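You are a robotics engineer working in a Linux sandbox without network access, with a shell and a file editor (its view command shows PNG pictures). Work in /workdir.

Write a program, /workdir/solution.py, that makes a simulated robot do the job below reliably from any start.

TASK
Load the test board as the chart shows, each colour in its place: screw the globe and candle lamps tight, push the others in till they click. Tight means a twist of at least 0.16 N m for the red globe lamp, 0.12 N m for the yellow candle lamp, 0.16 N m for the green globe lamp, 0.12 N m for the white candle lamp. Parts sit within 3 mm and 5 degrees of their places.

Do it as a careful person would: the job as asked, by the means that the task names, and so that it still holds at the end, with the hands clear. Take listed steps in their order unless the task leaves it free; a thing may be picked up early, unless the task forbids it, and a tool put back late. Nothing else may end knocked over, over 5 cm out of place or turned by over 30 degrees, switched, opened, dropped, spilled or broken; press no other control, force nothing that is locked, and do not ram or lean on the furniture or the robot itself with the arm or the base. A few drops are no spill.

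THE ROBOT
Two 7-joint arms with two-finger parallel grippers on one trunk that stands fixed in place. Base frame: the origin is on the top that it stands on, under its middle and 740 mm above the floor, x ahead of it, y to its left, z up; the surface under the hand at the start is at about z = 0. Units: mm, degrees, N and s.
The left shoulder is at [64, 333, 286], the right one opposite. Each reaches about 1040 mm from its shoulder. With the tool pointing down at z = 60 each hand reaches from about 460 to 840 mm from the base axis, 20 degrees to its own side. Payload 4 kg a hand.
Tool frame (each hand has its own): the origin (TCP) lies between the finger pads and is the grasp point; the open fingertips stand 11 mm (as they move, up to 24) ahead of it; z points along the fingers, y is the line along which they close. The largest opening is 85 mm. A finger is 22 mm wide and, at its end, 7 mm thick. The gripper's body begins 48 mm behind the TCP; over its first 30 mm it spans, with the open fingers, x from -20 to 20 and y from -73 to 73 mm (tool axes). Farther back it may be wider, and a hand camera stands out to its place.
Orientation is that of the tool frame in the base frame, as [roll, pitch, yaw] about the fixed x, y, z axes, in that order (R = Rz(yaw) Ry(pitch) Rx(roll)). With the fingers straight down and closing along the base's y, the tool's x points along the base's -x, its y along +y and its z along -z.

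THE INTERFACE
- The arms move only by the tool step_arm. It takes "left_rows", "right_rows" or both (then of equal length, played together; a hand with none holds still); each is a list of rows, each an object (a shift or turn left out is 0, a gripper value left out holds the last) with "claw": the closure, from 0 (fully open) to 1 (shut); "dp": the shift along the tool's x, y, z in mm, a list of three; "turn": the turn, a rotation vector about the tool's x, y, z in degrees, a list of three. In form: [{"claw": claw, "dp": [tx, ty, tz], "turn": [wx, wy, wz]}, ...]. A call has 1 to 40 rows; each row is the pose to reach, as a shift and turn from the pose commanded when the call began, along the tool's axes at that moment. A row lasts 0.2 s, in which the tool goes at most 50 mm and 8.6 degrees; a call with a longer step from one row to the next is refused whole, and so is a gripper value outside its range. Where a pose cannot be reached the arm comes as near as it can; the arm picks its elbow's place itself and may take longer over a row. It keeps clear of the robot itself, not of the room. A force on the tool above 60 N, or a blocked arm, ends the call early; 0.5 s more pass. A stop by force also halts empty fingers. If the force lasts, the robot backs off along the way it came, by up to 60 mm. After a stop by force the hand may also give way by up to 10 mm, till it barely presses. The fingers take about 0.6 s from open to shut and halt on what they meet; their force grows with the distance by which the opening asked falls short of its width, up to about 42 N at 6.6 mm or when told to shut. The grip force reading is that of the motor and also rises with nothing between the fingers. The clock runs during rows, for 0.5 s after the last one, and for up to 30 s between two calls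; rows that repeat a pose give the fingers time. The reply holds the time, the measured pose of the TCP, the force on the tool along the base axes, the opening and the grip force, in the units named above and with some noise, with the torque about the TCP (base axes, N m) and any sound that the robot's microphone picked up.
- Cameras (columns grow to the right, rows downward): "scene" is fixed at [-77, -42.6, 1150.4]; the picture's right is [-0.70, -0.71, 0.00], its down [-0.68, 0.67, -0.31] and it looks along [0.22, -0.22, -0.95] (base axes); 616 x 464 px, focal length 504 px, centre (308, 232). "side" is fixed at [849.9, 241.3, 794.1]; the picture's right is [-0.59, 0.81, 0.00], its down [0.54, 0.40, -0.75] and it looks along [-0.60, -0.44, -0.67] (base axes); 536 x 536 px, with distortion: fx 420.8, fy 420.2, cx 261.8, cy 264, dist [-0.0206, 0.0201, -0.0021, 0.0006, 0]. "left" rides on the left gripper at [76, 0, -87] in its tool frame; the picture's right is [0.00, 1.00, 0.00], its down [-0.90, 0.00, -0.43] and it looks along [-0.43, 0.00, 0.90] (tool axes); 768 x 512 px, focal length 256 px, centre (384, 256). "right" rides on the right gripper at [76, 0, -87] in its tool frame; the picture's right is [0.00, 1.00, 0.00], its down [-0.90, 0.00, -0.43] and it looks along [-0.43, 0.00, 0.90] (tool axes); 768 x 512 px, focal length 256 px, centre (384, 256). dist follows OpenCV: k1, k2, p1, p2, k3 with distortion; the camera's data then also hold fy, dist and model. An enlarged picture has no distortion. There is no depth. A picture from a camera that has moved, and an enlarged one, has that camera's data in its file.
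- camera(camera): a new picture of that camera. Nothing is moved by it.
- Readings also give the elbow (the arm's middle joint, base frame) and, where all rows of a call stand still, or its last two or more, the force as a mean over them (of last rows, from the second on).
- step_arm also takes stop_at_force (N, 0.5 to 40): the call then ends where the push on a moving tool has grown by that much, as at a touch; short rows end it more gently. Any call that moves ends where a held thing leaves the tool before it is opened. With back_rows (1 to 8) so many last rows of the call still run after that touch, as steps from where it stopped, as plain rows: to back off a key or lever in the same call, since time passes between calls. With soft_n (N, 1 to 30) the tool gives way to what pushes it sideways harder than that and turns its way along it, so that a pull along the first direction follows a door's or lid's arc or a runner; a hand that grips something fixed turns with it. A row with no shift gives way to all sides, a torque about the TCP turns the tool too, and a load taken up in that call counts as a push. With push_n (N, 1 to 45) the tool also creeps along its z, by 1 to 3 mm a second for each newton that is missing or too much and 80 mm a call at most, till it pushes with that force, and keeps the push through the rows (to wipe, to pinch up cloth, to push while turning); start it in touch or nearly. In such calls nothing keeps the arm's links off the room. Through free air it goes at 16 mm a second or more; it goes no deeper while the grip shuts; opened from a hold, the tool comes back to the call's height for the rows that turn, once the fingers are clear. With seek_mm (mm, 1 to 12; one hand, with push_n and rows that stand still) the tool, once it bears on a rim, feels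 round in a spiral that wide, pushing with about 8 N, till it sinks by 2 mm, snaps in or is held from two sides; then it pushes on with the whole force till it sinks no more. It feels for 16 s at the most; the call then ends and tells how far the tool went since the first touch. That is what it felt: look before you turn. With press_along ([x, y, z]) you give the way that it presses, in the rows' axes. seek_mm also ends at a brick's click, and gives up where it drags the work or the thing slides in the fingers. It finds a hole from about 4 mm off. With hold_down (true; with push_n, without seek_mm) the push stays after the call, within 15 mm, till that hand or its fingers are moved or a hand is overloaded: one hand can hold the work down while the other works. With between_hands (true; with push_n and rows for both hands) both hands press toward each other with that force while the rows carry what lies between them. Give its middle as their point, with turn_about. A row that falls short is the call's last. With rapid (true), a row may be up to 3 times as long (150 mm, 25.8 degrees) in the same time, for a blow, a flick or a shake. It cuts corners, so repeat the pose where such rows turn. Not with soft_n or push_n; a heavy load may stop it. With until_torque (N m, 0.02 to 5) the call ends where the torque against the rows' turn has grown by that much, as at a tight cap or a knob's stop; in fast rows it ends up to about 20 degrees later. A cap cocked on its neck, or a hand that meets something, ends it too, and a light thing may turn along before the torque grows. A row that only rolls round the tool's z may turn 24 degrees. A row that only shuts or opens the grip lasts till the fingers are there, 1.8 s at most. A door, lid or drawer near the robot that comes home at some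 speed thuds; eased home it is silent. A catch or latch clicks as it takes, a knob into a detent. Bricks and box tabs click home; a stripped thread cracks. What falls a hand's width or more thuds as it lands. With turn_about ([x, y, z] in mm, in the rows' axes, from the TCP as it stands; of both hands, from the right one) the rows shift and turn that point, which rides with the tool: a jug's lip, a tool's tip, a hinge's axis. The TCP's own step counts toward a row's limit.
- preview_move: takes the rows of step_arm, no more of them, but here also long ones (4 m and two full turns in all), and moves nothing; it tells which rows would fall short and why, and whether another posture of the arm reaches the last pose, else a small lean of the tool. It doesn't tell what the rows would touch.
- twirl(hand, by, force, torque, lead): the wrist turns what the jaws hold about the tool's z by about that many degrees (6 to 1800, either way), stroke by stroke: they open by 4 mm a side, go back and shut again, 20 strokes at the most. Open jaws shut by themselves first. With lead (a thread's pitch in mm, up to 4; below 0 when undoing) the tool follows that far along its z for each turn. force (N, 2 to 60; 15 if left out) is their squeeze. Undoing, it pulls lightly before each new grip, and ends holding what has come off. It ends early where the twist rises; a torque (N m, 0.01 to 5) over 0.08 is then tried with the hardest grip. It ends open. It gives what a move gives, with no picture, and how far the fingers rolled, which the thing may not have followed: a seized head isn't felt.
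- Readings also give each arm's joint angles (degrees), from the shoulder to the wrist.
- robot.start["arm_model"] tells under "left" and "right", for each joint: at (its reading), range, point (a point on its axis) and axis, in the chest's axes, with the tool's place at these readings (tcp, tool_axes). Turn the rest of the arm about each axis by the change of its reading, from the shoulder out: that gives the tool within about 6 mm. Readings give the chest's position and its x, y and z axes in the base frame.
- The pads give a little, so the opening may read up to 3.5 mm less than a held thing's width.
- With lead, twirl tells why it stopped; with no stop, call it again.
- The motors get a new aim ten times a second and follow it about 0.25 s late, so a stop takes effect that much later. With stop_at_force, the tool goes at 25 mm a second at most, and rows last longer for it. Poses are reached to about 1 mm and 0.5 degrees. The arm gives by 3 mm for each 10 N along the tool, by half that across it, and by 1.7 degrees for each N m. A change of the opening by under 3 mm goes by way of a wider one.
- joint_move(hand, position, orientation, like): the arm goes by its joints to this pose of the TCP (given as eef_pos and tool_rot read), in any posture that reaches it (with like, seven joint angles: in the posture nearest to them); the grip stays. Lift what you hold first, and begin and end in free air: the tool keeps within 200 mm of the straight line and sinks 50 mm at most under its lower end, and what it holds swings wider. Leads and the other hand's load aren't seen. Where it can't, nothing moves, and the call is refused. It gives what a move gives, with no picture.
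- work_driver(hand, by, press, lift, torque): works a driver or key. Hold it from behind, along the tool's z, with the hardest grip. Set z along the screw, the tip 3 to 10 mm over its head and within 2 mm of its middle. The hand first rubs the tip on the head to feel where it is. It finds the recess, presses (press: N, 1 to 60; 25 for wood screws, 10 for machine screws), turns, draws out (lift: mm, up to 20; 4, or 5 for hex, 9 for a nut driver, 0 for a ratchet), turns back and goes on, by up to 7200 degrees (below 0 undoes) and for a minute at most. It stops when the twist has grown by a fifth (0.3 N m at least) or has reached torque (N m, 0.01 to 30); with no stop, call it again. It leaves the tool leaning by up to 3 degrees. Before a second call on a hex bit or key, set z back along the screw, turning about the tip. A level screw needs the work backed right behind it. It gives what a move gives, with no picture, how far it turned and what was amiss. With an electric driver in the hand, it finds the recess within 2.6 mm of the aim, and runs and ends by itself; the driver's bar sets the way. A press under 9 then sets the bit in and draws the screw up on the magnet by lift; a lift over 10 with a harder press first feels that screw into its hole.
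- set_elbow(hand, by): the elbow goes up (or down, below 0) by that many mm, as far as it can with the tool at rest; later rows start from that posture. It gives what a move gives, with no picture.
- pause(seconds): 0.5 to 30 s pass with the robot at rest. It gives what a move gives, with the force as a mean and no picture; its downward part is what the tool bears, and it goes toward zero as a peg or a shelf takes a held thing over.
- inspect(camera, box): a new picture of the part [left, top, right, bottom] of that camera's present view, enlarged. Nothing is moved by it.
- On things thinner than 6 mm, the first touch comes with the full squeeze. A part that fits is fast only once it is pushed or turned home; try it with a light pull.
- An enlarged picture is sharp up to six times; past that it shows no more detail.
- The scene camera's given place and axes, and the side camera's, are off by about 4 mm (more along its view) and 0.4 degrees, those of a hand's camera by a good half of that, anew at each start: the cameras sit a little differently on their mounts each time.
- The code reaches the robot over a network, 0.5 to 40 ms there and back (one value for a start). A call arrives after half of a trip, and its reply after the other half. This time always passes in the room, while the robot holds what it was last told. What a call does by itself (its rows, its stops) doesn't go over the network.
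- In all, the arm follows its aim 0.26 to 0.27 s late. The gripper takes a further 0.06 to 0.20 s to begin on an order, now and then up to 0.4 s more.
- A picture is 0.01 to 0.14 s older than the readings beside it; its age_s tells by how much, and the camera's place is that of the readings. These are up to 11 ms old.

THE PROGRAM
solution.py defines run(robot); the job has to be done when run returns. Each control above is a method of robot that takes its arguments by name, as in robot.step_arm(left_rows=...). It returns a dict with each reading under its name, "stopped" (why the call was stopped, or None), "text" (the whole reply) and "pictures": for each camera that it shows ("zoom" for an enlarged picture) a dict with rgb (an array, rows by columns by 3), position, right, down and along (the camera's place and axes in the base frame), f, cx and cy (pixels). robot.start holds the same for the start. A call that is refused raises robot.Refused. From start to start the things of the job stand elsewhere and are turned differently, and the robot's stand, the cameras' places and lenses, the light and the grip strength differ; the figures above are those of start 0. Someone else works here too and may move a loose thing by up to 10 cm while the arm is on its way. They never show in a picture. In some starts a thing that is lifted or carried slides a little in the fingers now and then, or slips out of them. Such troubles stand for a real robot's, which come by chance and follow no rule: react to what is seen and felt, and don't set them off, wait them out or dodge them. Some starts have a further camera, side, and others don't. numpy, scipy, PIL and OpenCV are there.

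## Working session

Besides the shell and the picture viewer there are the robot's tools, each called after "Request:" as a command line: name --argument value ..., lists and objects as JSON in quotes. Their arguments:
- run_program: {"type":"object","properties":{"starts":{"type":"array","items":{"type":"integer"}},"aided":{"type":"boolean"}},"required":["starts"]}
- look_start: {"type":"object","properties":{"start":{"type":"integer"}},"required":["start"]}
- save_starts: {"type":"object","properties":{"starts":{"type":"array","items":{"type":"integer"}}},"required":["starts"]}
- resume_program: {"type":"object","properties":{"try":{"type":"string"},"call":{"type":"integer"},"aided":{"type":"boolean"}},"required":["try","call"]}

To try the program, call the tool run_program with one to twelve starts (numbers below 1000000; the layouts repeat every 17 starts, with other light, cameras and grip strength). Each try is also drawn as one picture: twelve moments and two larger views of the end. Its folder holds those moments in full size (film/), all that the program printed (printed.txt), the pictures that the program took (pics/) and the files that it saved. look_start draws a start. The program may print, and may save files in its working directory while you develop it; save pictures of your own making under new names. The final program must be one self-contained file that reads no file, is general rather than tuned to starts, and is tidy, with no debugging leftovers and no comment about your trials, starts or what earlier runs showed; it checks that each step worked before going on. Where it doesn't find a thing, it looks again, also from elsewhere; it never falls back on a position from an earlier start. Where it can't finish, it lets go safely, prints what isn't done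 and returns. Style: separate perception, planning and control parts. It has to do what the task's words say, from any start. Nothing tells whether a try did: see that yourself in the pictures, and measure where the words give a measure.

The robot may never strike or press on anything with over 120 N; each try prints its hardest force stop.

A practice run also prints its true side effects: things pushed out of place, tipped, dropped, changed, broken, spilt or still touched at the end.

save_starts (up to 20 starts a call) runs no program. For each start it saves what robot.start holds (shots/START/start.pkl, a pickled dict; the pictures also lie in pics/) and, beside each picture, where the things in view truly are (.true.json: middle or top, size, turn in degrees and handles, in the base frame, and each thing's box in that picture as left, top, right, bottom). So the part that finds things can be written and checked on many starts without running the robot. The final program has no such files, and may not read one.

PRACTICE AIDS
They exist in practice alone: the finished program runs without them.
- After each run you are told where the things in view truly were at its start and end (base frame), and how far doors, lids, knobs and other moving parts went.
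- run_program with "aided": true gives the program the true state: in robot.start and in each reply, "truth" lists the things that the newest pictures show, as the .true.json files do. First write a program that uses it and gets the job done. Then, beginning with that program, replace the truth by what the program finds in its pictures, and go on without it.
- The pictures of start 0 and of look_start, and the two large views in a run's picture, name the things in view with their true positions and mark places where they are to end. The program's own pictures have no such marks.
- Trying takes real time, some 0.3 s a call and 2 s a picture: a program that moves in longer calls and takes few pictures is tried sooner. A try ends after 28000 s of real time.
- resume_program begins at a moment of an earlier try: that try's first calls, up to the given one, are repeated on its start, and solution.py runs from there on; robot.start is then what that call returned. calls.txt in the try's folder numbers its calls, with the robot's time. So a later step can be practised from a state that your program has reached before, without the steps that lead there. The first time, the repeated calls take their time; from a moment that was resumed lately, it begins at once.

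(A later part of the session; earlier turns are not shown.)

View /workdir/v/a.png

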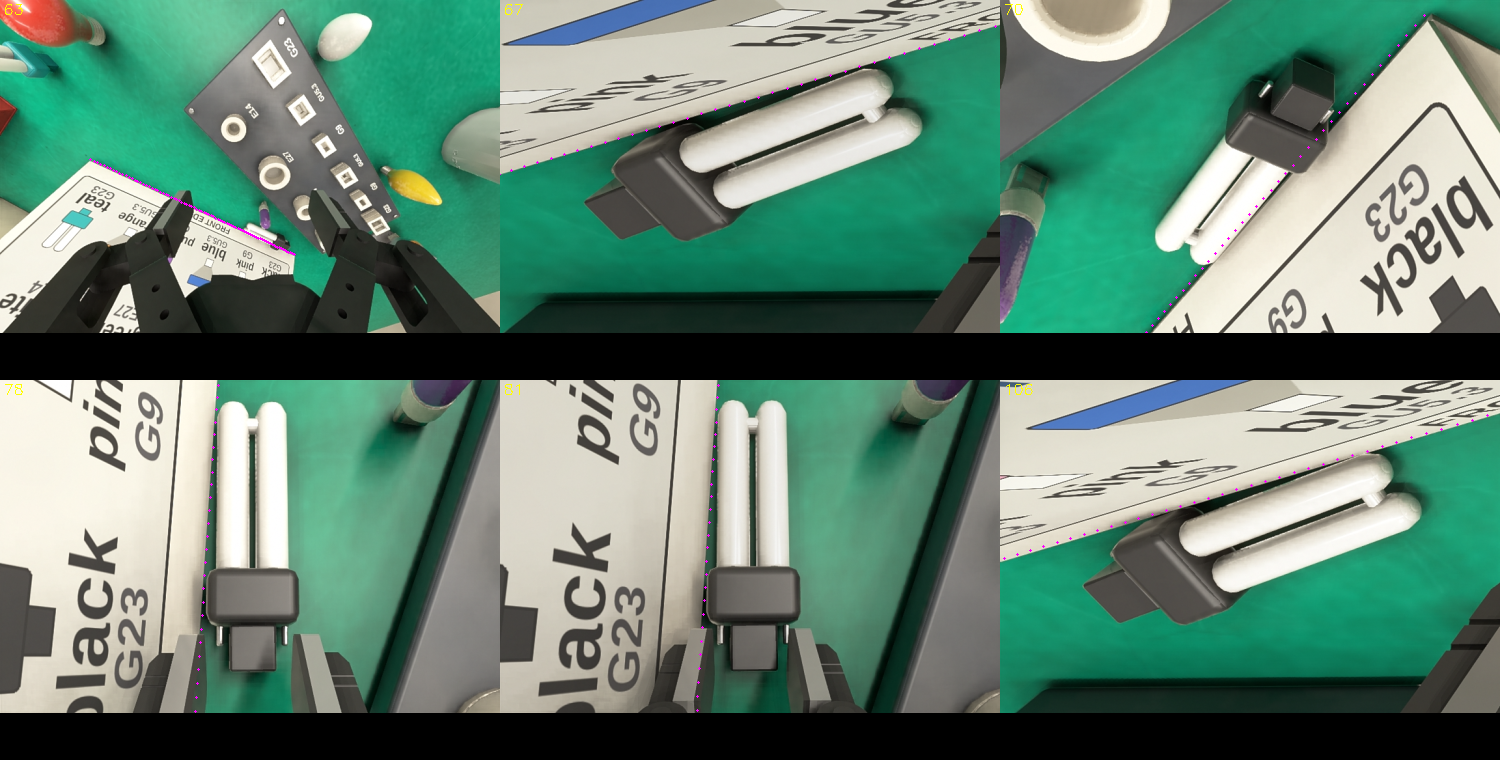

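```bash
cd /workdir; cat src/28_measure.py src/26_lamps.py
```

```text
def well_seen(view, points):
    """Whether a view shows points clearly, from near enough and from above."""
    around = view.project(points)[:, None] + 15 / view.pixel_size(points.mean(0)) * grid((-1, 1), (-1, 1))
    steep = angle_between(view.eye - points, UP) < 58
    return (view.lookup(around) > 0).all(1) & steep & (place(inverse(view.pose), points)[:, 2] < 600)


def presence(world, lamp, view):
    """How well a view shows a lamp where it is thought to be: about 1 if it is there, below 0 if not,
    and 0 if that place is out of sight."""
    labels = visible_labels(lamp, lamp.pose, view, obstacles_around(world, lamp))
    return np.mean([suits(finish, lamp.colour)[label] for finish, label in labels] or [0.0])


def measure_lamp(world, lamp, views):
    """Refines the pose of a lamp on the bench from close views. Returns (quality of the fit, pose).
    The quality is no better than what the newest view shows."""
    obstacles, leans = obstacles_around(world, lamp), 12.0 * (not plumb(lamp.pose))
    roll = 0.0 if lamp.kind.lead or lamp.kind.plug_top else 15.0
    quality, T = fit_lamp(lamp, views, lamp.pose, obstacles, (4, 4, 3, leans, leans, roll), axes=lamp.pose[:3, :3])
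    newest = lamp_edges(views[-1], lamp, T, obstacles, 1.0)
    return min(quality, 1.5 * newest.agreement(T).mean()) if newest else quality, straightened(T, lamp.kind.heart)


def plug_points(lamp):
    points = lamp.kind.surface[0]
    return place(lamp.pose, points[(points[:, 2] > 3) & (points[:, 2] < lamp.kind.plug_top)][:12])


def off_edge(T, eyes):
    """By how many degrees cameras miss seeing the plug of a lamp in a pose edge-on."""
    return wrap(heading(place(inverse(T), eyes)), 180)


def find_plug(lamp, T, views, obstacles):
    """Turns a round lamp about its axis until its plug fits the views. Returns (how clear that is, pose)."""
    def score(S):
        edges = [e for view in views if (e := lamp_edges(view, lamp, S, obstacles, 0.8))]
        return sum((e.agreement(S) - 0.3)[e.points[:, 2] < lamp.kind.plug_top].sum() for e in edges)

    yaws = np.arange(0, 180, 7.5)
    scores = ndimage.gaussian_filter1d([score(T @ turn(UP * yaw)) for yaw in yaws], 0.7, mode="wrap")
    best = yaws[scores.argmax()]
    clearness = scores.max() - scores[np.abs(wrap(yaws - best, 180)) > 25].max()
    return clearness, fit_plug(lamp, T @ turn(UP * best), views, obstacles)


def fit_plug(lamp, T, views, obstacles):
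    """Fits the turn of a round lamp to the edges of its base. Each view may see the lamp shifted a little,
    and those that see the plug edge-on count most."""
    def poses(v):
        return [pose(0.7 * shift) @ T @ turn(UP * 10 * v[0]) for shift in v[1:].reshape(-1, 3)]

    values = np.zeros(1 + 3 * len(views))
    shares = [0.3 + 0.7 * np.cos(np.radians(off_edge(T, view.eye))) ** 2 for view in views]
    for reach in (1.0, 1.0, 0.8, 0.6):
        edges = [lamp_edges(view, lamp, S, obstacles, reach) for view, S in zip(views, poses(values))]

        def residuals(v):
            return np.concatenate([v] + [share * e.residuals(S)[e.points[:, 2] < lamp.kind.plug_top + 14]
                                         for e, S, share in zip(edges, poses(v), shares) if e])

        values = least_squares(residuals, values, max_nfev=8).x
    return T @ turn(UP * 10 * values[0])


def measure_held(world, lamp, view, held):
    """Refines the pose of a held lamp in the tool's frame. Returns (quality of the fit, pose).
    The lamp is taken to have slid or swung between the pads only if the view clearly says so."""
    obstacles, T, axes = Obstacles(world.solids(without=[lamp])), view.tool @ held, view.tool[:3, :3]
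    ways = [(0.05, UP)] + [(0.09, axes[:, 2])] * bool(axes[2, 2] > -0.95)
    starts = [(doubt, pose(way * slide) @ T) for doubt, way in ways for slide in (-12, -9, -6, -3, 3, 6, 9, 12)]
    starts += [(0.12, turn(axes[:, 1] * angle, view.tool[:3, 3]) @ T) for angle in (-14, -9, -4, 4, 9, 14)]
    fits = []
    for doubt, start in [(0.0, T)] + starts:
        spread, reaches = ((0.7, 0.3, 1, 0.5, 1, 0.7), (2, 1)) if doubt else ((0.5, 0.3, 0.5, 0.5, 0.7, 0.7), (1.5, 1, 1))
        quality, S = fit_lamp(lamp, [view], start, obstacles, spread, reaches, axes)
        edges = lamp_edges(view, lamp, S, obstacles, 1.0)
        fits.append((len(edges.points) if edges else 0, doubt, quality, S))
    most = max(map(first, fits)) + 30
    _, _, quality, S = max(fits, key=lambda fit: (fit[2] - POOR_FIT) * fit[0] / most - 0.8 * fit[1])
    return quality, inverse(view.tool) @ S


def stands_there(world, lamp, view):
    """Whether a view shows a lamp in its socket upright and as deep as it is thought to be."""
    obstacles = obstacles_around(world, lamp)
    there, _ = fit_lamp(lamp, [view], lamp.pose, obstacles, (0.5, 0.5, 0.7, 0.7, 0.7, 3), (1.5, 1, 1))
    quality, T = fit_lamp(lamp, [view], lamp.pose, obstacles, (0.5, 0.5, 6, 1.5, 1.5, 3))
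    if there > max(0.85 * quality, POOR_FIT):
        return True
    return quality > POOR_FIT and norm(T[:3, 3] - lamp.pose[:3, 3]) < 4.5 and angle_between(T[:3, 2], UP) < 4


def obstacles_around(world, lamp):
    return Obstacles(world.solids(without=[lamp]) + world.columns)


class LampSearch:
    """Finds the pose of a lamp in some views: coarsely by their labels, then finely by their edges."""

    def __init__(self, world, lamp, views):
        self.world, self.lamp, self.kind, self.images = world, lamp, lamp.kind, {}
        others = [place(other.pose, piece.corners) for other in world.lamps
                  if other is not lamp and other.pose is not None for piece in other.kind.pieces]
        for view in views:
            if view.marked is None:
                view.marked = mark_known(view, world)
            self.images[view] = view.marked * ((view.marked == LABEL["mat"]) | ~view.stencil(others, 2.0))
        self.obstacles = obstacles_around(world, lamp)
        self.tables = np.array([suits(finish, lamp.colour) for finish in self.kind.surface[2]])

    def best_views(self, point, count=6):
        views = [view for view, image in self.images.items() if view.lookup(view.project(point[None]), image)[0]]
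        return sorted(views, key=lambda view: view.pixel_size(point))[:count]

    def match(self, poses, views):
        """The lamp's area in the pictures, weighted by how well the labels suit it."""
        points, normals, _ = self.kind.surface
        points, total, count = place(poses, points), 0.0, 1.0
        for view in views:
            labels = view.lookup(view.project(points), self.images[view])
            towards = np.einsum("nij,ni->nj", poses[:, :3, :3], unit(view.eye - points[:, 0]))
            total += 4 * (self.tables[np.arange(len(normals)), labels] * np.maximum(towards @ normals.T, 0)).mean(1)
            count += (labels > 0).mean(1)
        return total / count - 0.05 * np.maximum(-points[..., 2].min(1), 0)

    def seeds(self, centre, reach, finish="own"):
        """Points at which several views show a finish of the lamp, and not in too large a patch."""
        if centre is None:
            xs, ys = spaced(*BENCH_X, 7), self.world.board[1, 3] + spaced(-BENCH_HALF_WIDTH, BENCH_HALF_WIDTH, 7)
        else:
            xs, ys = (c + spaced(-reach, reach, 5) for c in centre[:2])
        zs = np.arange(9, 90, 13)
        cells = grid(xs, ys, zs)
        table = np.maximum(suits(finish, self.lamp.colour), -0.4)
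        labels = np.array([view.lookup(view.project(cells), image) for view, image in self.images.items()])
        votes = table[labels].sum(0) / ((labels > 0).sum(0) + 1.5)
        near, far = (ndimage.gaussian_filter(votes.reshape(len(xs), len(ys), len(zs)), (size, size, 0.7)).ravel()
                     for size in (1.5, 45 / (xs[1] - xs[0])))
        cells, votes = cells[votes > 0.12], (votes + 0.5 * near - 1.5 * np.maximum(far, 0))[votes > 0.12]
        return cells[distinct(cells, votes, 15, 6 if self.lamp.colour in HUES and finish == "own" else 30)]

    def guesses(self, centre, reach):
        """Yields likely poses: where it was, in its socket, standing, lying flat, leaning and face down."""
        if self.lamp.pose is not None:
            yield self.lamp.pose
        seeds, seat = self.seeds(centre, reach), raised(self.world.seat(self.lamp), 3)
        if (norm(seeds - place(seat, self.kind.heart)) < 30).any():
            yield seat
        yield from self.best_poses(seeds, grid(range(0, 360, 24), [0], [0]), 3, resting=True)
        yield from self.best_poses(seeds, grid(range(0, 360, 12), [self.kind.lying_tilt], [90]), 3, resting=True)
        rolls = (0, 90) if self.kind is TUBE else (0,)
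        yield from self.best_poses(seeds, grid(range(0, 360, 24), (35, 60, 80, 100, 125), rolls), 5, resting=False)
        if self.kind is SPOT:
            seeds = self.seeds(centre, reach, "mirror")
            yield from self.best_poses(seeds, grid(range(0, 180, 45), [180], [0]), 4, resting=True)

    def best_poses(self, seeds, angles, count, resting):
        """The few best among the poses with some (yaw, tilt, roll) at each seed, resting on the bench or above it."""
        if not len(seeds):
            return []
        turns = Rotation.from_euler("ZYZ", angles, degrees=True).as_matrix()
        poses = np.tile(np.eye(4), (len(seeds), len(turns), 1, 1))
        poses[..., :3, :3], poses[..., :3, 3] = turns, seeds[:, None] - turns @ self.kind.heart
        lowest = place(poses, self.kind.surface[0])[..., 2].min(-1)
        poses[..., 2, 3] -= lowest - 1 if resting else np.minimum(lowest, 0)
        scores = np.concatenate([self.match(some, self.best_views(seed) or self.images)
                                 for seed, some in zip(seeds, poses)])
        poses = poses.reshape(-1, 4, 4)
        ends = np.hstack([poses[:, :3, 3], place(poses, UP * self.kind.length)])
        return poses[distinct(ends, scores, 0.5 * self.kind.length, count)]

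    def refine(self, guess):
        """Returns (merit, pose) for the best pose near a guess. The merit of a true pose is about 1."""
        views, leans = self.best_views(place(guess, self.kind.heart)), not plumb(guess)
        if len(views) < 2:
            return 0.0, guess
        T = climb(lambda poses: self.match(poses, views), guess, (4, 4, 3, 10 * leans, 10 * leans, 12),
                  self.kind.heart, rounds=4)[1]
        fit, T = fit_lamp(self.lamp, views, T, self.obstacles, (5, 5, 5, 15 * leans, 15 * leans, 15))
        points = place(T, self.kind.surface[0])
        gap = min(self.obstacles.distance(points).min(), points[:, 2].min())
        gap *= norm(T[:3, 3] - self.world.seat(self.lamp)[:3, 3]) > 12
        unlikely = 0.03 * max(-4 - gap, gap - 5, 0) + 0.06 * leans + 0.3 / len(views)
        unlikely += np.clip(0.1 - colour_lead(self.lamp, T, views, self.obstacles), 0, 0.8)
        ends = [np.zeros(3), UP * self.kind.length]
        unlikely += 0.1 * sum(norm(place(T, ends) - place(wrong, ends)).max() < 20 for wrong in self.lamp.ruled_out[-2:])
        return fit + min(0.7 * self.match(T[None], views)[0], 1.5 * fit) - unlikely, straightened(T, self.kind.heart)

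    def find(self, centre=None, reach=130.0):
        """Returns (merit, pose) for the best pose anywhere on the bench, or near a point."""
        best = 0.0, None
        for guess in self.guesses(centre, reach):
            best = max(best, self.refine(guess), key=first)
            if best[0] > CERTAIN:
                break
        return best
```

```bash
cd /workdir; for r in 024_start105 024_start117; do echo == $r; awk '/>> pick:(pink|purple)/{p=1} /confirm:/{if(p)print; p=0} p' runs/$r/dev.txt | grep "measure_held\|measure_lamp\|enter\|pick\|find_plug" | sed -E 's/ +/ /g; s/cpu.*//' | cut -c1-170; grep "stands_there p" runs/$r/dev.txt | sed -E 's/ +/ /g; s/cpu.*//' | head -4; done | head -70
```

```text
== 024_start105
[528 799s] >> pick:pink
[531 803s] measure_lamp pink 4 q 0.52 tip [ 47. -164.7 0.8] tilt 0.0 yaw -158.2 ERR(0) [0. 0.3 0.8] tilt 0 dyaw 0.8 
[533 806s] measure_lamp pink 5 q 0.48 tip [ 47.1 -164.8 0.8] tilt 0.0 yaw -158.2 ERR(0) [0.1 0.2 0.8] tilt 0 dyaw 0.8 
[536 809s] measure_held pink q 0.50 d [ 0.2 -0.1 0.4] [ 0.1 -0.4 0. ] tip [ 47.4 -165. 20.9] tilt 0.4 yaw -158.2 ERR(0) [0.6 0. 0.9] tilt 1 dyaw 0.8 
[539 811s] measure_held pink q 0.17 d [-0.2 0. -0.2] [0. 0.1 0. ] tip [ -6.1 -180. 43. ] tilt 21.6 yaw -154.1 ERR(0) [0.6 0. 1. ] tilt 21 dyaw 0.9 
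[573 855s] measure_lamp pink 3 q 0.50 tip [ -0.2 -179.5 8.7] tilt 90.2 yaw 93.3 ERR(0) [ 0.7 -0.1 -0.4] tilt 90 dyaw -0.7 
[573 855s] find_plug pink 13.7 tip [ -0.2 -179.5 8.7] tilt 90.2 yaw 93.3 ERR(0) [ 0.7 -0.1 -0.4] tilt 90 dyaw -0.7 
[576 859s] find_plug pink 22.0 tip [ -0.2 -179.5 8.7] tilt 90.2 yaw 93.3 ERR(0) [ 0.7 -0.1 -0.4] tilt 90 dyaw -0.7 
[577 859s] >> pick:pink
[580 863s] measure_lamp pink 5 q 0.54 tip [ 0.2 -179.4 8.8] tilt 90.4 yaw 93.7 ERR(0) [ 1.2 -0. -0.4] tilt 90 dyaw -0.3 
[582 866s] measure_lamp pink 6 q 0.56 tip [ 0.2 -179.4 8.8] tilt 90.4 yaw 93.6 ERR(0) [ 1.2 -0.1 -0.4] tilt 90 dyaw -0.4 
[585 869s] measure_held pink q 0.80 d [ 0.1 -0.2 -0.2] [ 0. 0.3 -0.3] tip [ 1.1 -179. 28.4] tilt 90.8 yaw 94.7 ERR(0) [1.1 0.4 0. ] tilt 90 dyaw 0.7 
[588 874s] measure_held pink q 0.65 d [ 0. 0. -0.] [-0.1 0.1 -0. ] tip [248.3 289. 67.5] tilt 0.2 yaw 90.0 ERR(0) [-0.6 0. 0.5] tilt 0 dyaw -4.0 
[593 879s] enter 11.7 off [ 0. -0.2] 
[655 969s] >> pick:purple
[658 973s] measure_lamp purple 4 q 0.64 tip [195.6 421.1 1.1] tilt 0.0 yaw -162.6 ERR(0) [0.6 0.1 1.1] tilt 0 dyaw -0.6 
[660 976s] measure_lamp purple 5 q 0.62 tip [195.5 421.1 1.2] tilt 0.0 yaw -162.6 ERR(0) [0.5 0.1 1.2] tilt 0 dyaw -0.6 
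[663 980s] measure_held purple q 0.70 d [-0.5 -0. 0.1] [-0. -0.3 -0.1] tip [195.7 421. 21.3] tilt 0.2 yaw -162.5 ERR(0) [-0.2 0.1 1.3] tilt 0 dyaw -0.5 
[666 983s] measure_held purple q 0.70 d [-0.2 -0.1 0.1] [-0. -0.1 -0.1] tip [139.2 478.4 41.2] tilt 21.8 yaw -74.9 ERR(0) [ 0.7 -0. 1.2] tilt 22 dyaw -0.9 
[701 1025s] measure_lamp purple 3 q 0.68 tip [145.2 480.3 9. ] tilt 90.5 yaw 108.8 ERR(0) [ 0.6 0.6 -0.3] tilt 90 dyaw -0.2 
[701 1025s] find_plug purple 18.7 tip [145.2 480.3 9. ] tilt 90.5 yaw 108.8 ERR(0) [ 0.6 0.6 -0.3] tilt 90 dyaw -0.2 
[705 1032s] find_plug purple 17.6 tip [145.2 480.3 9. ] tilt 90.5 yaw 108.8 ERR(0) [ 0.6 0.6 -0.3] tilt 90 dyaw -0.2 
[728 1032s] >> pick:purple
[732 1049s] measure_lamp purple 5 q 0.67 tip [145. 480.1 8.7] tilt 90.2 yaw 108.8 ERR(0) [ 0.5 0.4 -0.4] tilt 90 dyaw -0.2 
[734 1051s] measure_lamp purple 6 q 0.67 tip [145. 480.1 8.7] tilt 90.2 yaw 108.7 ERR(0) [ 0.5 0.4 -0.4] tilt 90 dyaw -0.3 
[738 1055s] measure_held purple q 0.68 d [-0.2 0.5 -0.3] [-0.3 0.2 1.1] tip [145.3 479.8 28.8] tilt 89.4 yaw 107.7 ERR(0) [ 1. -0.3 0.2] tilt 89 dyaw -1.3 
[741 1059s] measure_held purple q 0.74 d [0.1 0.2 0.1] [-0.1 0.2 0.3] tip [138.5 511. 47.7] tilt 89.8 yaw 18.7 ERR(0) [-0.2 -0.5 -0.2] tilt 89 dyaw -1.3 
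[756 1073s] measure_lamp purple 3 q 0.69 tip [138.5 510.6 8.5] tilt 90.3 yaw 19.6 ERR(0) [ 0.2 -0.7 -0.7] tilt 90 dyaw -0.4 
[756 1073s] find_plug purple 12.2 tip [138.5 510.6 8.5] tilt 90.3 yaw 19.6 ERR(0) [ 0.2 -0.7 -0.7] tilt 90 dyaw -0.4 
[759 1075s] find_plug purple 13.4 tip [138.5 510.6 8.5] tilt 90.3 yaw 19.6 ERR(0) [ 0.2 -0.7 -0.7] tilt 90 dyaw -0.4 
[762 1081s] >> pick:purple
[766 1098s] measure_lamp purple 5 q 0.69 tip [138.2 510.6 8.4] tilt 90.3 yaw 19.5 ERR(0) [-0.1 -0.7 -0.8] tilt 90 dyaw -0.5 
[769 1101s] measure_lamp purple 6 q 0.67 tip [138.1 510.6 8.4] tilt 90.4 yaw 19.5 ERR(0) [-0.2 -0.7 -0.8] tilt 90 dyaw -0.5 
[772 1104s] measure_held purple q 0.75 d [ 0.4 -0.6 -0.3] [ 0.3 0.5 -0.3] tip [138.2 511.2 28.9] tilt 90.8 yaw 19.6 ERR(0) [-0.1 -1.2 0.5] tilt 90 dyaw -0.4 
[776 1112s] measure_held purple q 0.60 d [ 0.2 -0. -0.2] [0. 0.3 0.1] tip [248.8 169.5 68.3] tilt 0.3 yaw 89.7 ERR(0) [-0. -0.4 0.3] tilt 0 dyaw 6.7 
[779 1116s] enter 11.5 off [-0.5 0.3] 
[597 886s] stands_there pink True tip [249. 290. 28.] tilt 0.0 yaw 90.0 ERR(0) [0. 0. 0.] tilt 0 dyaw -4.0 
[783 1124s] stands_there purple True tip [248.9 170. 28. ] tilt 0.0 yaw 90.0 ERR(0) [-0.1 0. 0. ] tilt 0 dyaw 5.0 
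== 024_start117
[530 784s] >> pick:purple
[533 789s] measure_lamp purple 4 q 0.71 tip [204.4 468.2 1.2] tilt 0.0 yaw 138.3 ERR(0) [0.4 0.2 1.2] tilt 0 dyaw -0.7 
[535 792s] measure_lamp purple 5 q 0.71 tip [204.4 468.2 1.2] tilt 0.0 yaw 138.3 ERR(0) [0.4 0.2 1.2] tilt 0 dyaw -0.7 
[538 795s] measure_held purple q 0.76 d [0. 0.1 0.1] [-0.1 0. 0. ] tip [205.2 469.3 21.3] tilt 0.5 yaw 138.3 ERR(0) [0.1 0.5 1.3] tilt 1 dyaw -0.7 
[541 798s] measure_held purple q 0.71 d [-0. 0. -0.] [-0. 0.1 -0. ] tip [139.2 479.5 42.3] tilt 22.2 yaw 177.1 ERR(0) [-0.1 -0.1 1.1] tilt 22 dyaw -0.9 
[571 822s] measure_lamp purple 3 q 0.67 tip [133.8 471. 8.4] tilt 90.9 yaw -87.6 ERR(0) [-1.1 -0.5 -1. ] tilt 90 dyaw 0.4 
[571 822s] find_plug purple 11.1 tip [133.8 471. 8.4] tilt 90.9 yaw -87.6 ERR(0) [-1.1 -0.5 -1. ] tilt 90 dyaw 0.4 
[575 830s] find_plug purple 23.5 tip [133.8 471. 8.4] tilt 90.9 yaw -87.5 ERR(0) [-1.1 -0.5 -1. ] tilt 90 dyaw 0.5 
[584 830s] >> pick:purple
[588 842s] measure_lamp purple 5 q 0.62 tip [133.8 471.1 8.6] tilt 90.3 yaw -87.4 ERR(0) [-1.2 -0.3 -0.6] tilt 90 dyaw 0.6 
[590 844s] measure_lamp purple 6 q 0.63 tip [133.8 471. 8.6] tilt 90.3 yaw -87.4 ERR(0) [-1.2 -0.4 -0.5] tilt 90 dyaw 0.6 
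[593 848s] measure_held purple q 0.67 d [-0.3 -0.6 -0.2] [ 0.1 0. -0.6] tip [133.5 469.4 28.8] tilt 89.9 yaw -86.7 ERR(0) [-0.5 -0.3 -0.2] tilt 90 dyaw 0.3 
[596 851s] measure_held purple q 0.74 d [ 0. -0.2 0.1] [ 0. 0. -0.1] tip [467.1 584.3 46.5] tilt 89.7 yaw -26.8 ERR(0) [-0. -0.5 -0.4] tilt 90 dyaw 0.2 
[611 867s] measure_lamp purple 3 q 0.68 tip [466.6 583.5 8.9] tilt 90.8 yaw -28.5 ERR(0) [-0. -1.1 0.5] tilt 90 dyaw -0.5 
[611 867s] find_plug purple 22.2 tip [466.6 583.5 8.9] tilt 90.8 yaw -28.5 ERR(0) [-0. -1.1 0.5] tilt 90 dyaw -0.5 
[614 870s] find_plug purple 34.9 tip [466.6 583.5 8.9] tilt 90.8 yaw -28.5 ERR(0) [-0. -1.1 0.5] tilt 90 dyaw -0.5 
[617 874s] >> pick:purple
[621 888s] measure_lamp purple 5 q 0.68 tip [466.7 583.9 8.5] tilt 90.6 yaw -28.2 ERR(0) [ 0.1 -0.8 0.2] tilt 90 dyaw -0.2 
[624 892s] measure_lamp purple 6 q 0.67 tip [466.7 583.8 8.6] tilt 90.7 yaw -28.3 ERR(0) [ 0.1 -0.8 0.2] tilt 90 dyaw -0.3 
[629 897s] measure_held purple q 0.85 d [ 0.2 0.2 -0.3] [-0.1 0.5 0.1] tip [466.1 583.7 29.3] tilt 91.1 yaw -28.6 ERR(0) [-0.5 -0.9 -0.3] tilt 90 dyaw -0.6 
[632 902s] measure_held purple q 0.66 d [-3. -0.2 2.5] [ 0.1 -3.7 -0.2] tip [251.1 18.9 67.5] tilt 4.2 yaw 89.9 ERR(0) [ 0.3 -0.1 0.4] tilt 5 dyaw 1.9 
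[637 908s] enter 0.6 off [ 0.7 -0.3] 
[869 1236s] >> pick:pink
[872 1242s] measure_lamp pink 4 q 0.67 tip [ 136.1 -103. 1. ] tilt 0.0 yaw 135.9 ERR(0) [ 0.1 -0. 1. ] tilt 0 dyaw -1.1 
[875 1246s] measure_lamp pink 5 q 0.64 tip [ 136.1 -103. 1. ] tilt 0.0 yaw 135.9 ERR(0) [ 0.1 -0. 1. ] tilt 0 dyaw -1.1 
[878 1249s] measure_held pink q 0.51 d [-0. 0.1 -0. ] [-0.1 0. 0.1] tip [ 136. -103.4 21.6] tilt 0.1 yaw 135.9 ERR(0) [-0. -0.3 0.6] tilt 1 dyaw -1.1 
[881 1252s] measure_held pink q 0.72 d [ 0.2 0.1 -0. ] [-0.1 0.1 0. ] tip [144.1 -14.7 42.1] tilt 22.1 yaw 62.0 ERR(0) [-0.8 0.3 1. ] tilt 22 dyaw -1.0 
[915 1292s] measure_lamp pink 3 q 0.68 tip [144.3 -8.3 9.1] tilt 90.3 yaw 65.1 ERR(0) [-0.1 -0.3 -0.1] tilt 90 dyaw 0.1 
[915 1292s] find_plug pink 19.2 tip [144.3 -8.3 9.1] tilt 90.3 yaw 65.1 ERR(0) [-0.1 -0.3 -0.1] tilt 90 dyaw 0.1 
[918 1298s] find_plug pink 28.5 tip [144.3 -8.3 9.1] tilt 90.3 yaw 65.1 ERR(0) [-0.1 -0.3 -0.1] tilt 90 dyaw 0.1 
```

```bash
cd /workdir; cat dev/tail_yaw.py; grep -l "tail_yaw\|YAW" runs/*/solution.py | head; grep -h "find p[iu].*tilt [5-9][0-9]\.\|find p[iu].*tilt 1[0-9][0-9]" runs/01[3-9]_*/dev.txt runs/020*/dev.txt | grep -v "tilt 0" | cut -c1-120 | head; grep -l "measure_lamp p[iu].*ERR.*tilt 90" runs/0[01]*/dev.txt runs/020*/dev.txt
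```

```text
_sv = Scout.survey
def _s(self):
    _sv(self)
    for l in self.world.lamps:
        if l.kind.lead or l.colour in ('teal', 'orange'): l.tries = MOST_TRIES
Scout.survey = _s
_lg = Loader.let_go
def _l(self, T):
    hand, lamp = self.load.hand, self.load.lamp
    if lamp.felt_home:
        def show(a):
            self.eyes.zoom(hand.side, self.load.lamp.points * 0 + T[:3, 3], 30); t = _S['truth'][lamp.colour]
            dev('TW', lamp.colour, a, f'{heading(self.load.pose[:3, 0]):.1f}', 'Tz', hand.read('torque')[2], 'F', hand.read('contact_force'), t['yaw'], t['tilt'], _S['n'] - t['n'])
        show(0); T0 = hand.tool
        for a in (3, 6, 9, 6, 3, 0, -3, -6, -9, -6, -3, 0):
            hand.play(hand.rows([turn(UP * a, T[:3, 3]) @ T0] * 4)); show(a)
    _lg(self, T)
Loader.let_go = _l
runs/017_start51/solution.py
[38 58s]    find pink 0.93 tip [ 294.9 -365.8   10.4] tilt 53.8 yaw 82.2 ERR(0) [0.3 0.6 0.5] tilt 56 dyaw 10.2 cpu 3.4
[415 728s]    find pink 0.94 tip [ 295.8 -366.2   10.7] tilt 55.7 yaw 76.3 ERR(0) [0.9 0.7 0.1] tilt 56 dyaw 4.3 cpu 2.8
[60 62s]    find pink 0.90 tip [ 294.8 -366.2   10.2] tilt 54.3 yaw 71.6 ERR(0) [0.2 0.4 0.1] tilt 56 dyaw -0.4 cpu 5.1
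[70 99s]    find pink 0.88 tip [ 295.4 -366.3   10.7] tilt 56.0 yaw 79.3 ERR(0) [ 0.3  0.7 -0.1] tilt 56 dyaw 7.3 cpu 3.
[73 108s]    find pink 0.98 tip [ 295.7 -366.6   10.8] tilt 56.0 yaw 70.3 ERR(0) [0.7 0.4 0. ] tilt 56 dyaw -1.7 cpu 3.6
[479 718s]    find pink 0.92 tip [ 187.7 -598.7    8.3] tilt 89.8 yaw 93.5 ERR(0) [-0.3 -0.1 -0.6] tilt 90 dyaw 3.5 cpu 
[513 800s]    find pink 0.69 tip [ 181.8 -578.1    8.3] tilt 89.9 yaw 124.0 ERR(0) [-0.4 -0.1  0.3] tilt 90 dyaw 4.0 cpu
[545 848s]    find pink 0.76 tip [ 256.  -629.3    8.4] tilt 90.1 yaw 122.6 ERR(0) [-0.3 -0.2  0.3] tilt 90 dyaw 2.6 cpu
runs/016_start35/dev.txt
```

```bash
cd /workdir; cat src/70_scout.py src/44_looks.py
```

```text
# ======================================================================================
# The job
# ======================================================================================

class Cell:
    """The robot with what it knows of its bench."""

    def __init__(self, robot):
        readings = dict(robot.start)
        self.hands = {side: Hand(robot, side, readings) for side in SIDES}
        self.models = {side: hand.model for side, hand in self.hands.items()}
        self.eyes = Eyes(robot, self.hands)
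        self.world = World([model.column for model in self.models.values()])
        self.active = None      # the side of the hand at work

    def other(self, hand):
        return self.hands[SIDES[hand.side == SIDES[0]]]

    def router(self, hand, without=(), socket=None):
        return Router(self.world, hand.model, self.other(hand).solids, without, socket, hand.approves)

    def park(self, hand):
        """Draws an arm up and out of the way, and gives it an easy posture."""
        goal = plan_parking(self.world, hand.model)
        if not hand.is_at(goal.tool, 20.0):
            path = None if hand.stuck else self.router(hand).way_to(hand.state, goal.tool)
            hand.travel(path) if path else hand.rise(SWING_HEIGHT)
        if hand.cramped or not hand.is_at(goal.tool, 20.0):
            if not hand.swing_to(goal) and any(map(hand.swing_to, stopovers(hand.model))):
                hand.swing_to(goal)

    def engage(self, side):
        """Parks the other arm and returns the hand that is to work."""
        hand, self.active = self.hands[side], side
        self.park(self.other(hand))
        if hand.cramped:
            self.park(hand)
        hand.lift_elbow()
        return hand

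    def nearest_hand(self, points):
        return self.engage(likely_side(self.models, points, self.active))


class Scout:
    """Moves the cameras about to find the things on the bench and to measure them."""

    def __init__(self, cell):
        self.cell, self.world, self.eyes = cell, cell.world, cell.eyes
        self.visited = []

    def survey(self):
        """Finds the board, reads the chart and finds the lamps."""
        for hand in self.cell.hands.values():
            hand.rise(SURVEY_HEIGHT)
        views = [self.eyes.wide(camera) for camera in self.eyes.optics]
        self.eyes.balance(views)
        find_fixtures(self.world, views)
        views += self.overview(self.bench_cells())
        self.eyes.balance(views)
        find_fixtures(self.world, views)
        if self.world.board is None or self.world.chart is None:
            raise Setback("the board and its chart were not found")
        views += self.board_views()
        find_fixtures(self.world, views)
        calibrate(self.world, views)
        measure_chart(self.world, views)
        find_carriers(self.world, views)
        self.read_chart(views)
        for lamp in sorted(self.world.lamps, key=lambda lamp: (lamp.colour not in HUES, lamp.colour)):
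            merit, T = LampSearch(self.world, lamp, views).find()
            lamp.pose = T if merit > DOUBTFUL else None

    def bench_cells(self):
        middle, half = (0, 700) if self.world.board is None else (self.world.board[1, 3], 520)
        return grid(spaced(60, 560, 60), middle + spaced(-half, half, 60), [30])

    def overview(self, cells, close=False):
        """Yields views from new places until each of some cells has been shown about three times."""
        need = np.full(len(cells), 3.0)
        distances = {side: norm(cells - model.foot) for side, model in self.cell.models.items()}
        for side in sorted(SIDES, key=lambda side: distances[side].mean()):
            own = distances[side] < np.minimum(*distances.values()) + 150
            if not own.any() or need[own].mean() < 0.5:
                continue
            hand = self.cell.engage(side)
            for _ in range(6):
                state = replace(hand.state, opening=FULL_OPENING)
                path = plan_overview(self.cell.router(hand), state, cells[own], need[own], self.visited[-12:])
                if not path:
                    break
                hand.travel(path, FULL_OPENING)
                hand.lift_elbow()
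                self.visited.append(hand.tool)
                view = self.eyes.zoom(side, cells, 40) if close else self.eyes.wide(side)
                need = np.maximum(need - well_seen(view, cells), 0)
                yield view

    def look(self, hand, points, slant, wish, lamp=None):
        """Brings a hand's camera to where it sees some points, or a lamp's plug, well; returns whether it could."""
        blockers = Obstacles(self.world.solids([lamp]) + self.world.columns + self.cell.other(hand).solids)
        details = plug_points(lamp) if lamp and lamp.kind.plug_top else points
        state = replace(hand.state, opening=FULL_OPENING)
        path = plan_look(self.cell.router(hand), state, points, slant, wish, blockers, details)
        hand.travel(path, FULL_OPENING)
        return bool(path)

    def socket_tops(self):
        return place(self.world.board, [(x, y, kind.socket_top + 6) for kind, x, y in SOCKETS])

    def board_views(self):
        """Close views of the sockets from above by both hands, each with its camera turned three ways."""
        tops, views = self.socket_tops(), []
        for side in sorted(SIDES, key=lambda side: side != self.cell.active):
            hand, own = self.cell.engage(side), []
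            near = tops[np.argsort(norm(tops - hand.model.foot))[:5]]
            for _ in range(3):
                if self.look(hand, near, 15, turned_otherwise(own)):
                    own.append(self.eyes.zoom(side, near, 30))
            views += own
        return views

    def read_chart(self, views):
        cells = place(self.world.chart @ SHEET, [(x, y, 5) for x, y in CHART_CELLS])
        looks = []
        while not read_chart(self.world, looks or views):
            hand = self.cell.nearest_hand([self.world.board[:3, 3]])
            if len(looks) > 3 or not self.look(hand, cells, 55, from_other_sides(looks, cells.mean(0))):
                raise Setback("the chart could not be read")
            looks.append(self.eyes.zoom(hand.side, cells, 30))

    def find_again(self, lamp):
        """Looks for a lamp near its last place, then farther around, then all over the bench."""
        views, best = [], (0.0, None)
        for reach in (130.0, 300.0, None) if lamp.last_seen is not None else (None,):
            centre = reach and lamp.last_seen * (1, 1, 0)
            cells = centre + grid(*[np.linspace(-reach, reach, 5)] * 2, [30]) if reach else self.bench_cells()
            for view in self.overview(cells, close=True):
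                views.append(view)
                if len(views) > 2:
                    best = max(best, LampSearch(self.world, lamp, views).find(centre, reach), key=first)
                if best[0] > SURE:
                    break
            if best[0] > (LIKELY if reach else POSSIBLE):
                lamp.pose = best[1]
                return
        raise Setback(f"the {lamp} was not found")

    def missing(self, view, lamps):
        """Those of some lamps that a view doesn't show in their places."""
        near = [lamp for lamp in lamps if lamp.pose is not None and norm(lamp.pose[:3, 3] - view.eye) < 500]
        return [lamp for lamp in near if presence(self.world, lamp, view) < ABSENT]

    def examine(self, hand, lamp):
        """Measures a lamp from close by, from several sides if it lies or has a plug; returns the views."""
        kind, views = lamp.kind, []
        count = 3 if not stands(lamp.pose) else 2 if kind.plug_top else 1

        def look_at_lamp(wish):
            if not self.look(hand, lamp.points, 35 if count == 1 else 55, wish, lamp) and lamp.tries < MANY_TRIES:
                hand.stuck = True
                raise Setback(f"the camera did not get a close view of the {lamp}")
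            if not views:
                self.check_others(self.eyes.wide(hand.side), lamp)
            views.append(self.eyes.zoom(hand.side, lamp.points, 12 if stands(lamp.pose) else 25))
            self.check_presence(lamp, views[-1])

        while len(views) < 5:
            look_at_lamp(from_other_sides(views, lamp.points.mean(0)))
            if len(views) < count:
                continue
            if not stands(lamp.pose):
                merit, T = LampSearch(self.world, lamp, views).find(place(lamp.pose, kind.heart), 40.0)
                lamp.pose = T if merit > DOUBTFUL else lamp.pose
            self.measure(lamp, views)
            if not kind.plug_top:
                return views
            clearness, lamp.pose = find_plug(lamp, lamp.pose, views, obstacles_around(self.world, lamp))
            if clearness > CLEAR_PLUG:
                break
        look_at_lamp(edge_on(lamp.pose))
        lamp.pose = find_plug(lamp, lamp.pose, views, obstacles_around(self.world, lamp))[1]
        return views

    def check_others(self, view, lamp):
        """Makes sure that the other loose lamps are still where the paths take them to be."""
        moved = self.missing(view, [other for other in self.world.lamps
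                                    if other is not lamp and not other.done and other.tries < FEW_TRIES])
        for other in moved:
            other.tries += 1
            other.lose()
        if moved:
            raise Setback(f"the {moved[0]} is no longer where it was")

    def check_presence(self, lamp, view):
        if self.missing(view, [lamp]):
            lamp.lose()
            raise Setback(f"the {lamp} is no longer where it was")

    def measure(self, lamp, views):
        """Refines a lamp's pose, and makes sure that it is the lamp of that colour."""
        quality, T = measure_lamp(self.world, lamp, views)
        if quality < (FAIR_FIT if lamp.tries < FEW_TRIES else POOR_FIT):
            lamp.ruled_out += [lamp.pose] * bool(quality < POOR_FIT)
            lamp.lose()
            raise Setback(f"the {lamp} could not be measured")
        if colour_lead(lamp, T, views, obstacles_around(self.world, lamp)) < -0.4:
            twin = self.world.twin(lamp)
            lamp.lose(None if twin.done or twin.pose is None else twin.pose[:3, 3])
            twin.pose = twin.pose if twin.done else T
            raise Setback(f"the {twin} was taken for the {lamp}")
        lamp.pose = T

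    def check_board(self):
        """Looks over the board once more and forgets the lamps that are not in their sockets after all."""
        tops = self.socket_tops()
        hand = self.cell.nearest_hand(tops)
        if self.look(hand, tops + UP * 40, 15, turned_otherwise([])):
            for lamp in self.missing(self.eyes.zoom(hand.side, tops + UP * 40, 40), self.world.lamps):
                lamp.tries += 1
                lamp.lose()


@functools.lru_cache(maxsize=None)
def free_field():
    """For each pixel of a hand camera, how many pixels away the picture's rim or the open fingers are."""
    picture = dict(f=HAND_FOCAL, cx=HAND_PICTURE[0] / 2, cy=HAND_PICTURE[1] / 2, rgb=np.zeros((*HAND_PICTURE[::-1], 3)))
    free = ~View(picture, Optics(HAND_CAMERA), opening=FULL_OPENING).covered
    return ndimage.distance_transform_edt(np.pad(free[1:-1, 1:-1], 1))


def foresee(tools, points):
    """For each tool pose and each point: the room around it in the hand camera's picture (mm), and its depth."""
    cameras = tools @ HAND_CAMERA
    local = (points - cameras[:, None, :3, 3]) @ cameras[:, :3, :3]
    depth = np.maximum(local[..., 2], 1.0)
    pixels = np.clip(HAND_FOCAL * local[..., :2] / depth[..., None] + HAND_PICTURE / 2, 0, HAND_PICTURE - 1).astype(int)
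    return free_field()[pixels[..., 1], pixels[..., 0]] * depth / HAND_FOCAL, depth


def zoom_frame(tool, points, margin):
    """The part of a hand camera's picture that shows some points with a margin: [left, top, right, bottom]."""
    local = place(inverse(tool @ HAND_CAMERA), points)
    scale = HAND_FOCAL / np.maximum(local[:, 2:], 20.0)
    pixels = local[:, :2] * scale + HAND_PICTURE / 2
    low, high = (pixels - margin * scale).min(0), (pixels + margin * scale).max(0)
    size = np.round(HAND_PICTURE * np.clip(((high - low) / HAND_PICTURE).max(), 1 / 6, 1))
    corner = np.round(np.clip((low + high - size) / 2, 0, HAND_PICTURE - size))
    return [int(value) for value in (*corner, *(corner + size))]


def plan_overview(router, state, cells, need, visited):
    """A path to the viewpoint that best shows the cells still in need of a look, or None."""
    tools = router.model.viewpoints
    tools = tools[tools[:, 2, 3] == SURVEY_HEIGHT]
    room, depth = foresee(tools, cells)
    steep = angle_between((tools @ HAND_CAMERA)[:, None, :3, 3] - cells, UP) < 55
    gain = ((room > 25) & (depth < 560) & steep) @ need
    for tool in visited:
        gain *= np.clip(norm(tools[:, :3, 3] - tool[:3, 3]) / 150, 0.2, 1)
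    order = np.argsort(-gain / (6 + router.effort(state, tools)))
    return router.first_reachable(state, tools[order[gain[order] > 0.06 * len(cells)]])


def from_other_sides(views, centre):
    """A wish for a look: across the lines along which earlier views saw a point."""
    def cost(cameras):
        eyes = cameras[:, :3, 3]
        return sum(2.5 * np.cos(np.radians(heading(eyes - centre) - heading(view.eye - centre))) ** 2
                   + 4 * (norm(eyes - view.eye) < 60) for view in views)
    return cost


def turned_otherwise(views):
    """A wish for a look: with the camera turned away from how it was in earlier views."""
    return lambda cameras: sum(4 * np.maximum(cameras[:, :3, 0] @ view.pose[:3, 0], 0)
                               + 4 * (norm(cameras[:, :3, 3] - view.eye) < 60) for view in views)


def edge_on(T):
    """A wish for a look: at the narrow side of the plug of a lamp in a pose."""
    return lambda cameras: np.minimum((off_edge(T, cameras[:, :3, 3]) / 10) ** 2, 8)


def plan_look(router, state, points, slant, wish, blockers, details):
    """A path to a viewpoint that shows some points from close by at about a slant from above, or None.
    Some details should not be hidden, and wish(poses of the camera) gives a further cost."""
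    tools = router.model.viewpoints
    cameras = tools @ HAND_CAMERA
    sight = cameras[:, :3, 3] - points.mean(0)
    cost = 0.25 * router.effort(state, tools) + norm(sight) / 160 + ((angle_between(sight, UP) - slant) / 12) ** 2
    cost += wish(cameras)
    cost[foresee(tools, points)[0].min(1) < 20] = np.inf
    best = [i for i in np.argsort(cost)[:300] if cost[i] < np.inf]
    if not best:
        return None
    hidden = blockers.hides(cameras[best, None, :3, 3], details).mean(1)
    return router.first_reachable(state, tools[best][np.argsort(cost[best] + 7 * hidden)])


def plan_parking(world, model):
    """The state in which an idle arm is least in the way: drawn up, and turned outward as far as there is room."""
    room = Obstacles(world.surroundings())
    for bearing in np.sign(model.foot[1]) * np.arange(60, -11, -10) * (world.board is not None):
        tool = model.upright(model.foot + place(turn(UP * bearing), (PARKING_RADIUS, 0, PARKING_HEIGHT)))
        if room.distance(place(tool, hand_points(round(FULL_OPENING)))).min() > 25:
            break
    return ArmState(tool, model.posture(tool), FULL_OPENING)


def stopovers(model):
    """Easy states high in front of an arm, by way of which it may change its posture."""
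    for radius, bearing in ((400, -10), (330, -40), (480, -30)):
        offset = place(turn(UP * bearing * np.sign(model.foot[1])), (radius, 0, PARKING_HEIGHT))
        tool = model.upright(model.foot + offset)
        yield ArmState(tool, model.posture(tool), FULL_OPENING)
```

```bash
cd /workdir; grep "TW " runs/017_start51/dev.txt | sed -E 's/ +/ /g' | cut -c1-120 | head -42; grep -h "stands_there p" runs/013*/dev.txt runs/016*/dev.txt runs/02[034]*/dev.txt | awk '{print $NF}' | sort -n | tr '\n' ' '; echo; grep "stands_there p" runs/016_start35/dev.txt | cut -c1-150
```

```text
0.0 0.1 0.1 0.1 0.1 0.1 0.1 0.1 0.1 0.1 0.1 0.1 0.1 0.1 0.1 0.1 0.1 0.2 0.2 0.2 0.2 0.2 0.2 0.2 0.2 0.2 0.2 0.2 0.2 0.2 0.2 0.2 0.2 0.2 0.2 0.2 0.2 0.2 0.2 0.2 0.2 0.2 0.2 0.2 0.2 0.2 0.2 0.2 0.2 0.2 0.2 0.3 0.3 0.3 0.3 0.3 0.3 0.3 0.3 0.3 0.3 0.3 0.3 0.3 0.3 0.3 0.3 0.3 0.3 0.3 0.3 0.3 0.3 0.3 0.3 0.3 
[567 901s]    stands_there pink True tip [249.1 -60.   28. ] tilt 0.0 yaw -90.0 ERR(0) [ 0.1  0.  -0. ] tilt 0 dyaw -0.0 cpu 0.3
[687 1044s]    stands_there purple True tip [ 249.1 -180.    28. ] tilt 0.0 yaw 90.0 ERR(0) [ 0.1  0.  -0. ] tilt 0 dyaw 1.0 cpu 0.2
```

```bash
cd /workdir; for c in "p[iu]" "[bo][lr][ua][en]" "\(black\|teal\)"; do grep -h "stands_there $c" runs/013*/dev.txt runs/016*/dev.txt runs/02[034]*/dev.txt | sed -nE 's/.*dyaw (-?[0-9.]+).*/\1/p' | awk '{printf "%d\n", ($1<0?-$1:$1)+0.5}' | sort -n | uniq -c | tr '\n' ';'; echo; done; grep -l "TW" runs/*/dev.txt; grep -h "TW " runs/018_start51/dev.txt | sed -E 's/ +/ /g' | cut -c1-120 | head -42; tail -5 runs/017_start51/dev.txt | cut -c1-200
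```

```text
     17 0;     36 1;     14 2;      2 3;      5 4;      2 5;
     41 0;     29 1;      3 2;      4 3;
     63 0;      5 1;      1 2;      3 3;
runs/019_start58/dev.txt
[817 1248s]    stands_there purple True tip [ 249. -280.   28.] tilt 0.0 yaw -100.0 ERR(0) [ 0. -0.  0.] tilt 0 dyaw -9.0 cpu 0.2
[817 1248s] >> check_board
[819 1249s]     l 2 {} p [271.4, -252.8, 240.7] w 85.2 F [0.2, -0.1, -0.8] Tz 0.03  
[822 1254s] PRINT All lamps are in their sockets.
[822 1254s] END cpu 143grep: runs/018_start51/dev.txt: No such file or directory
```

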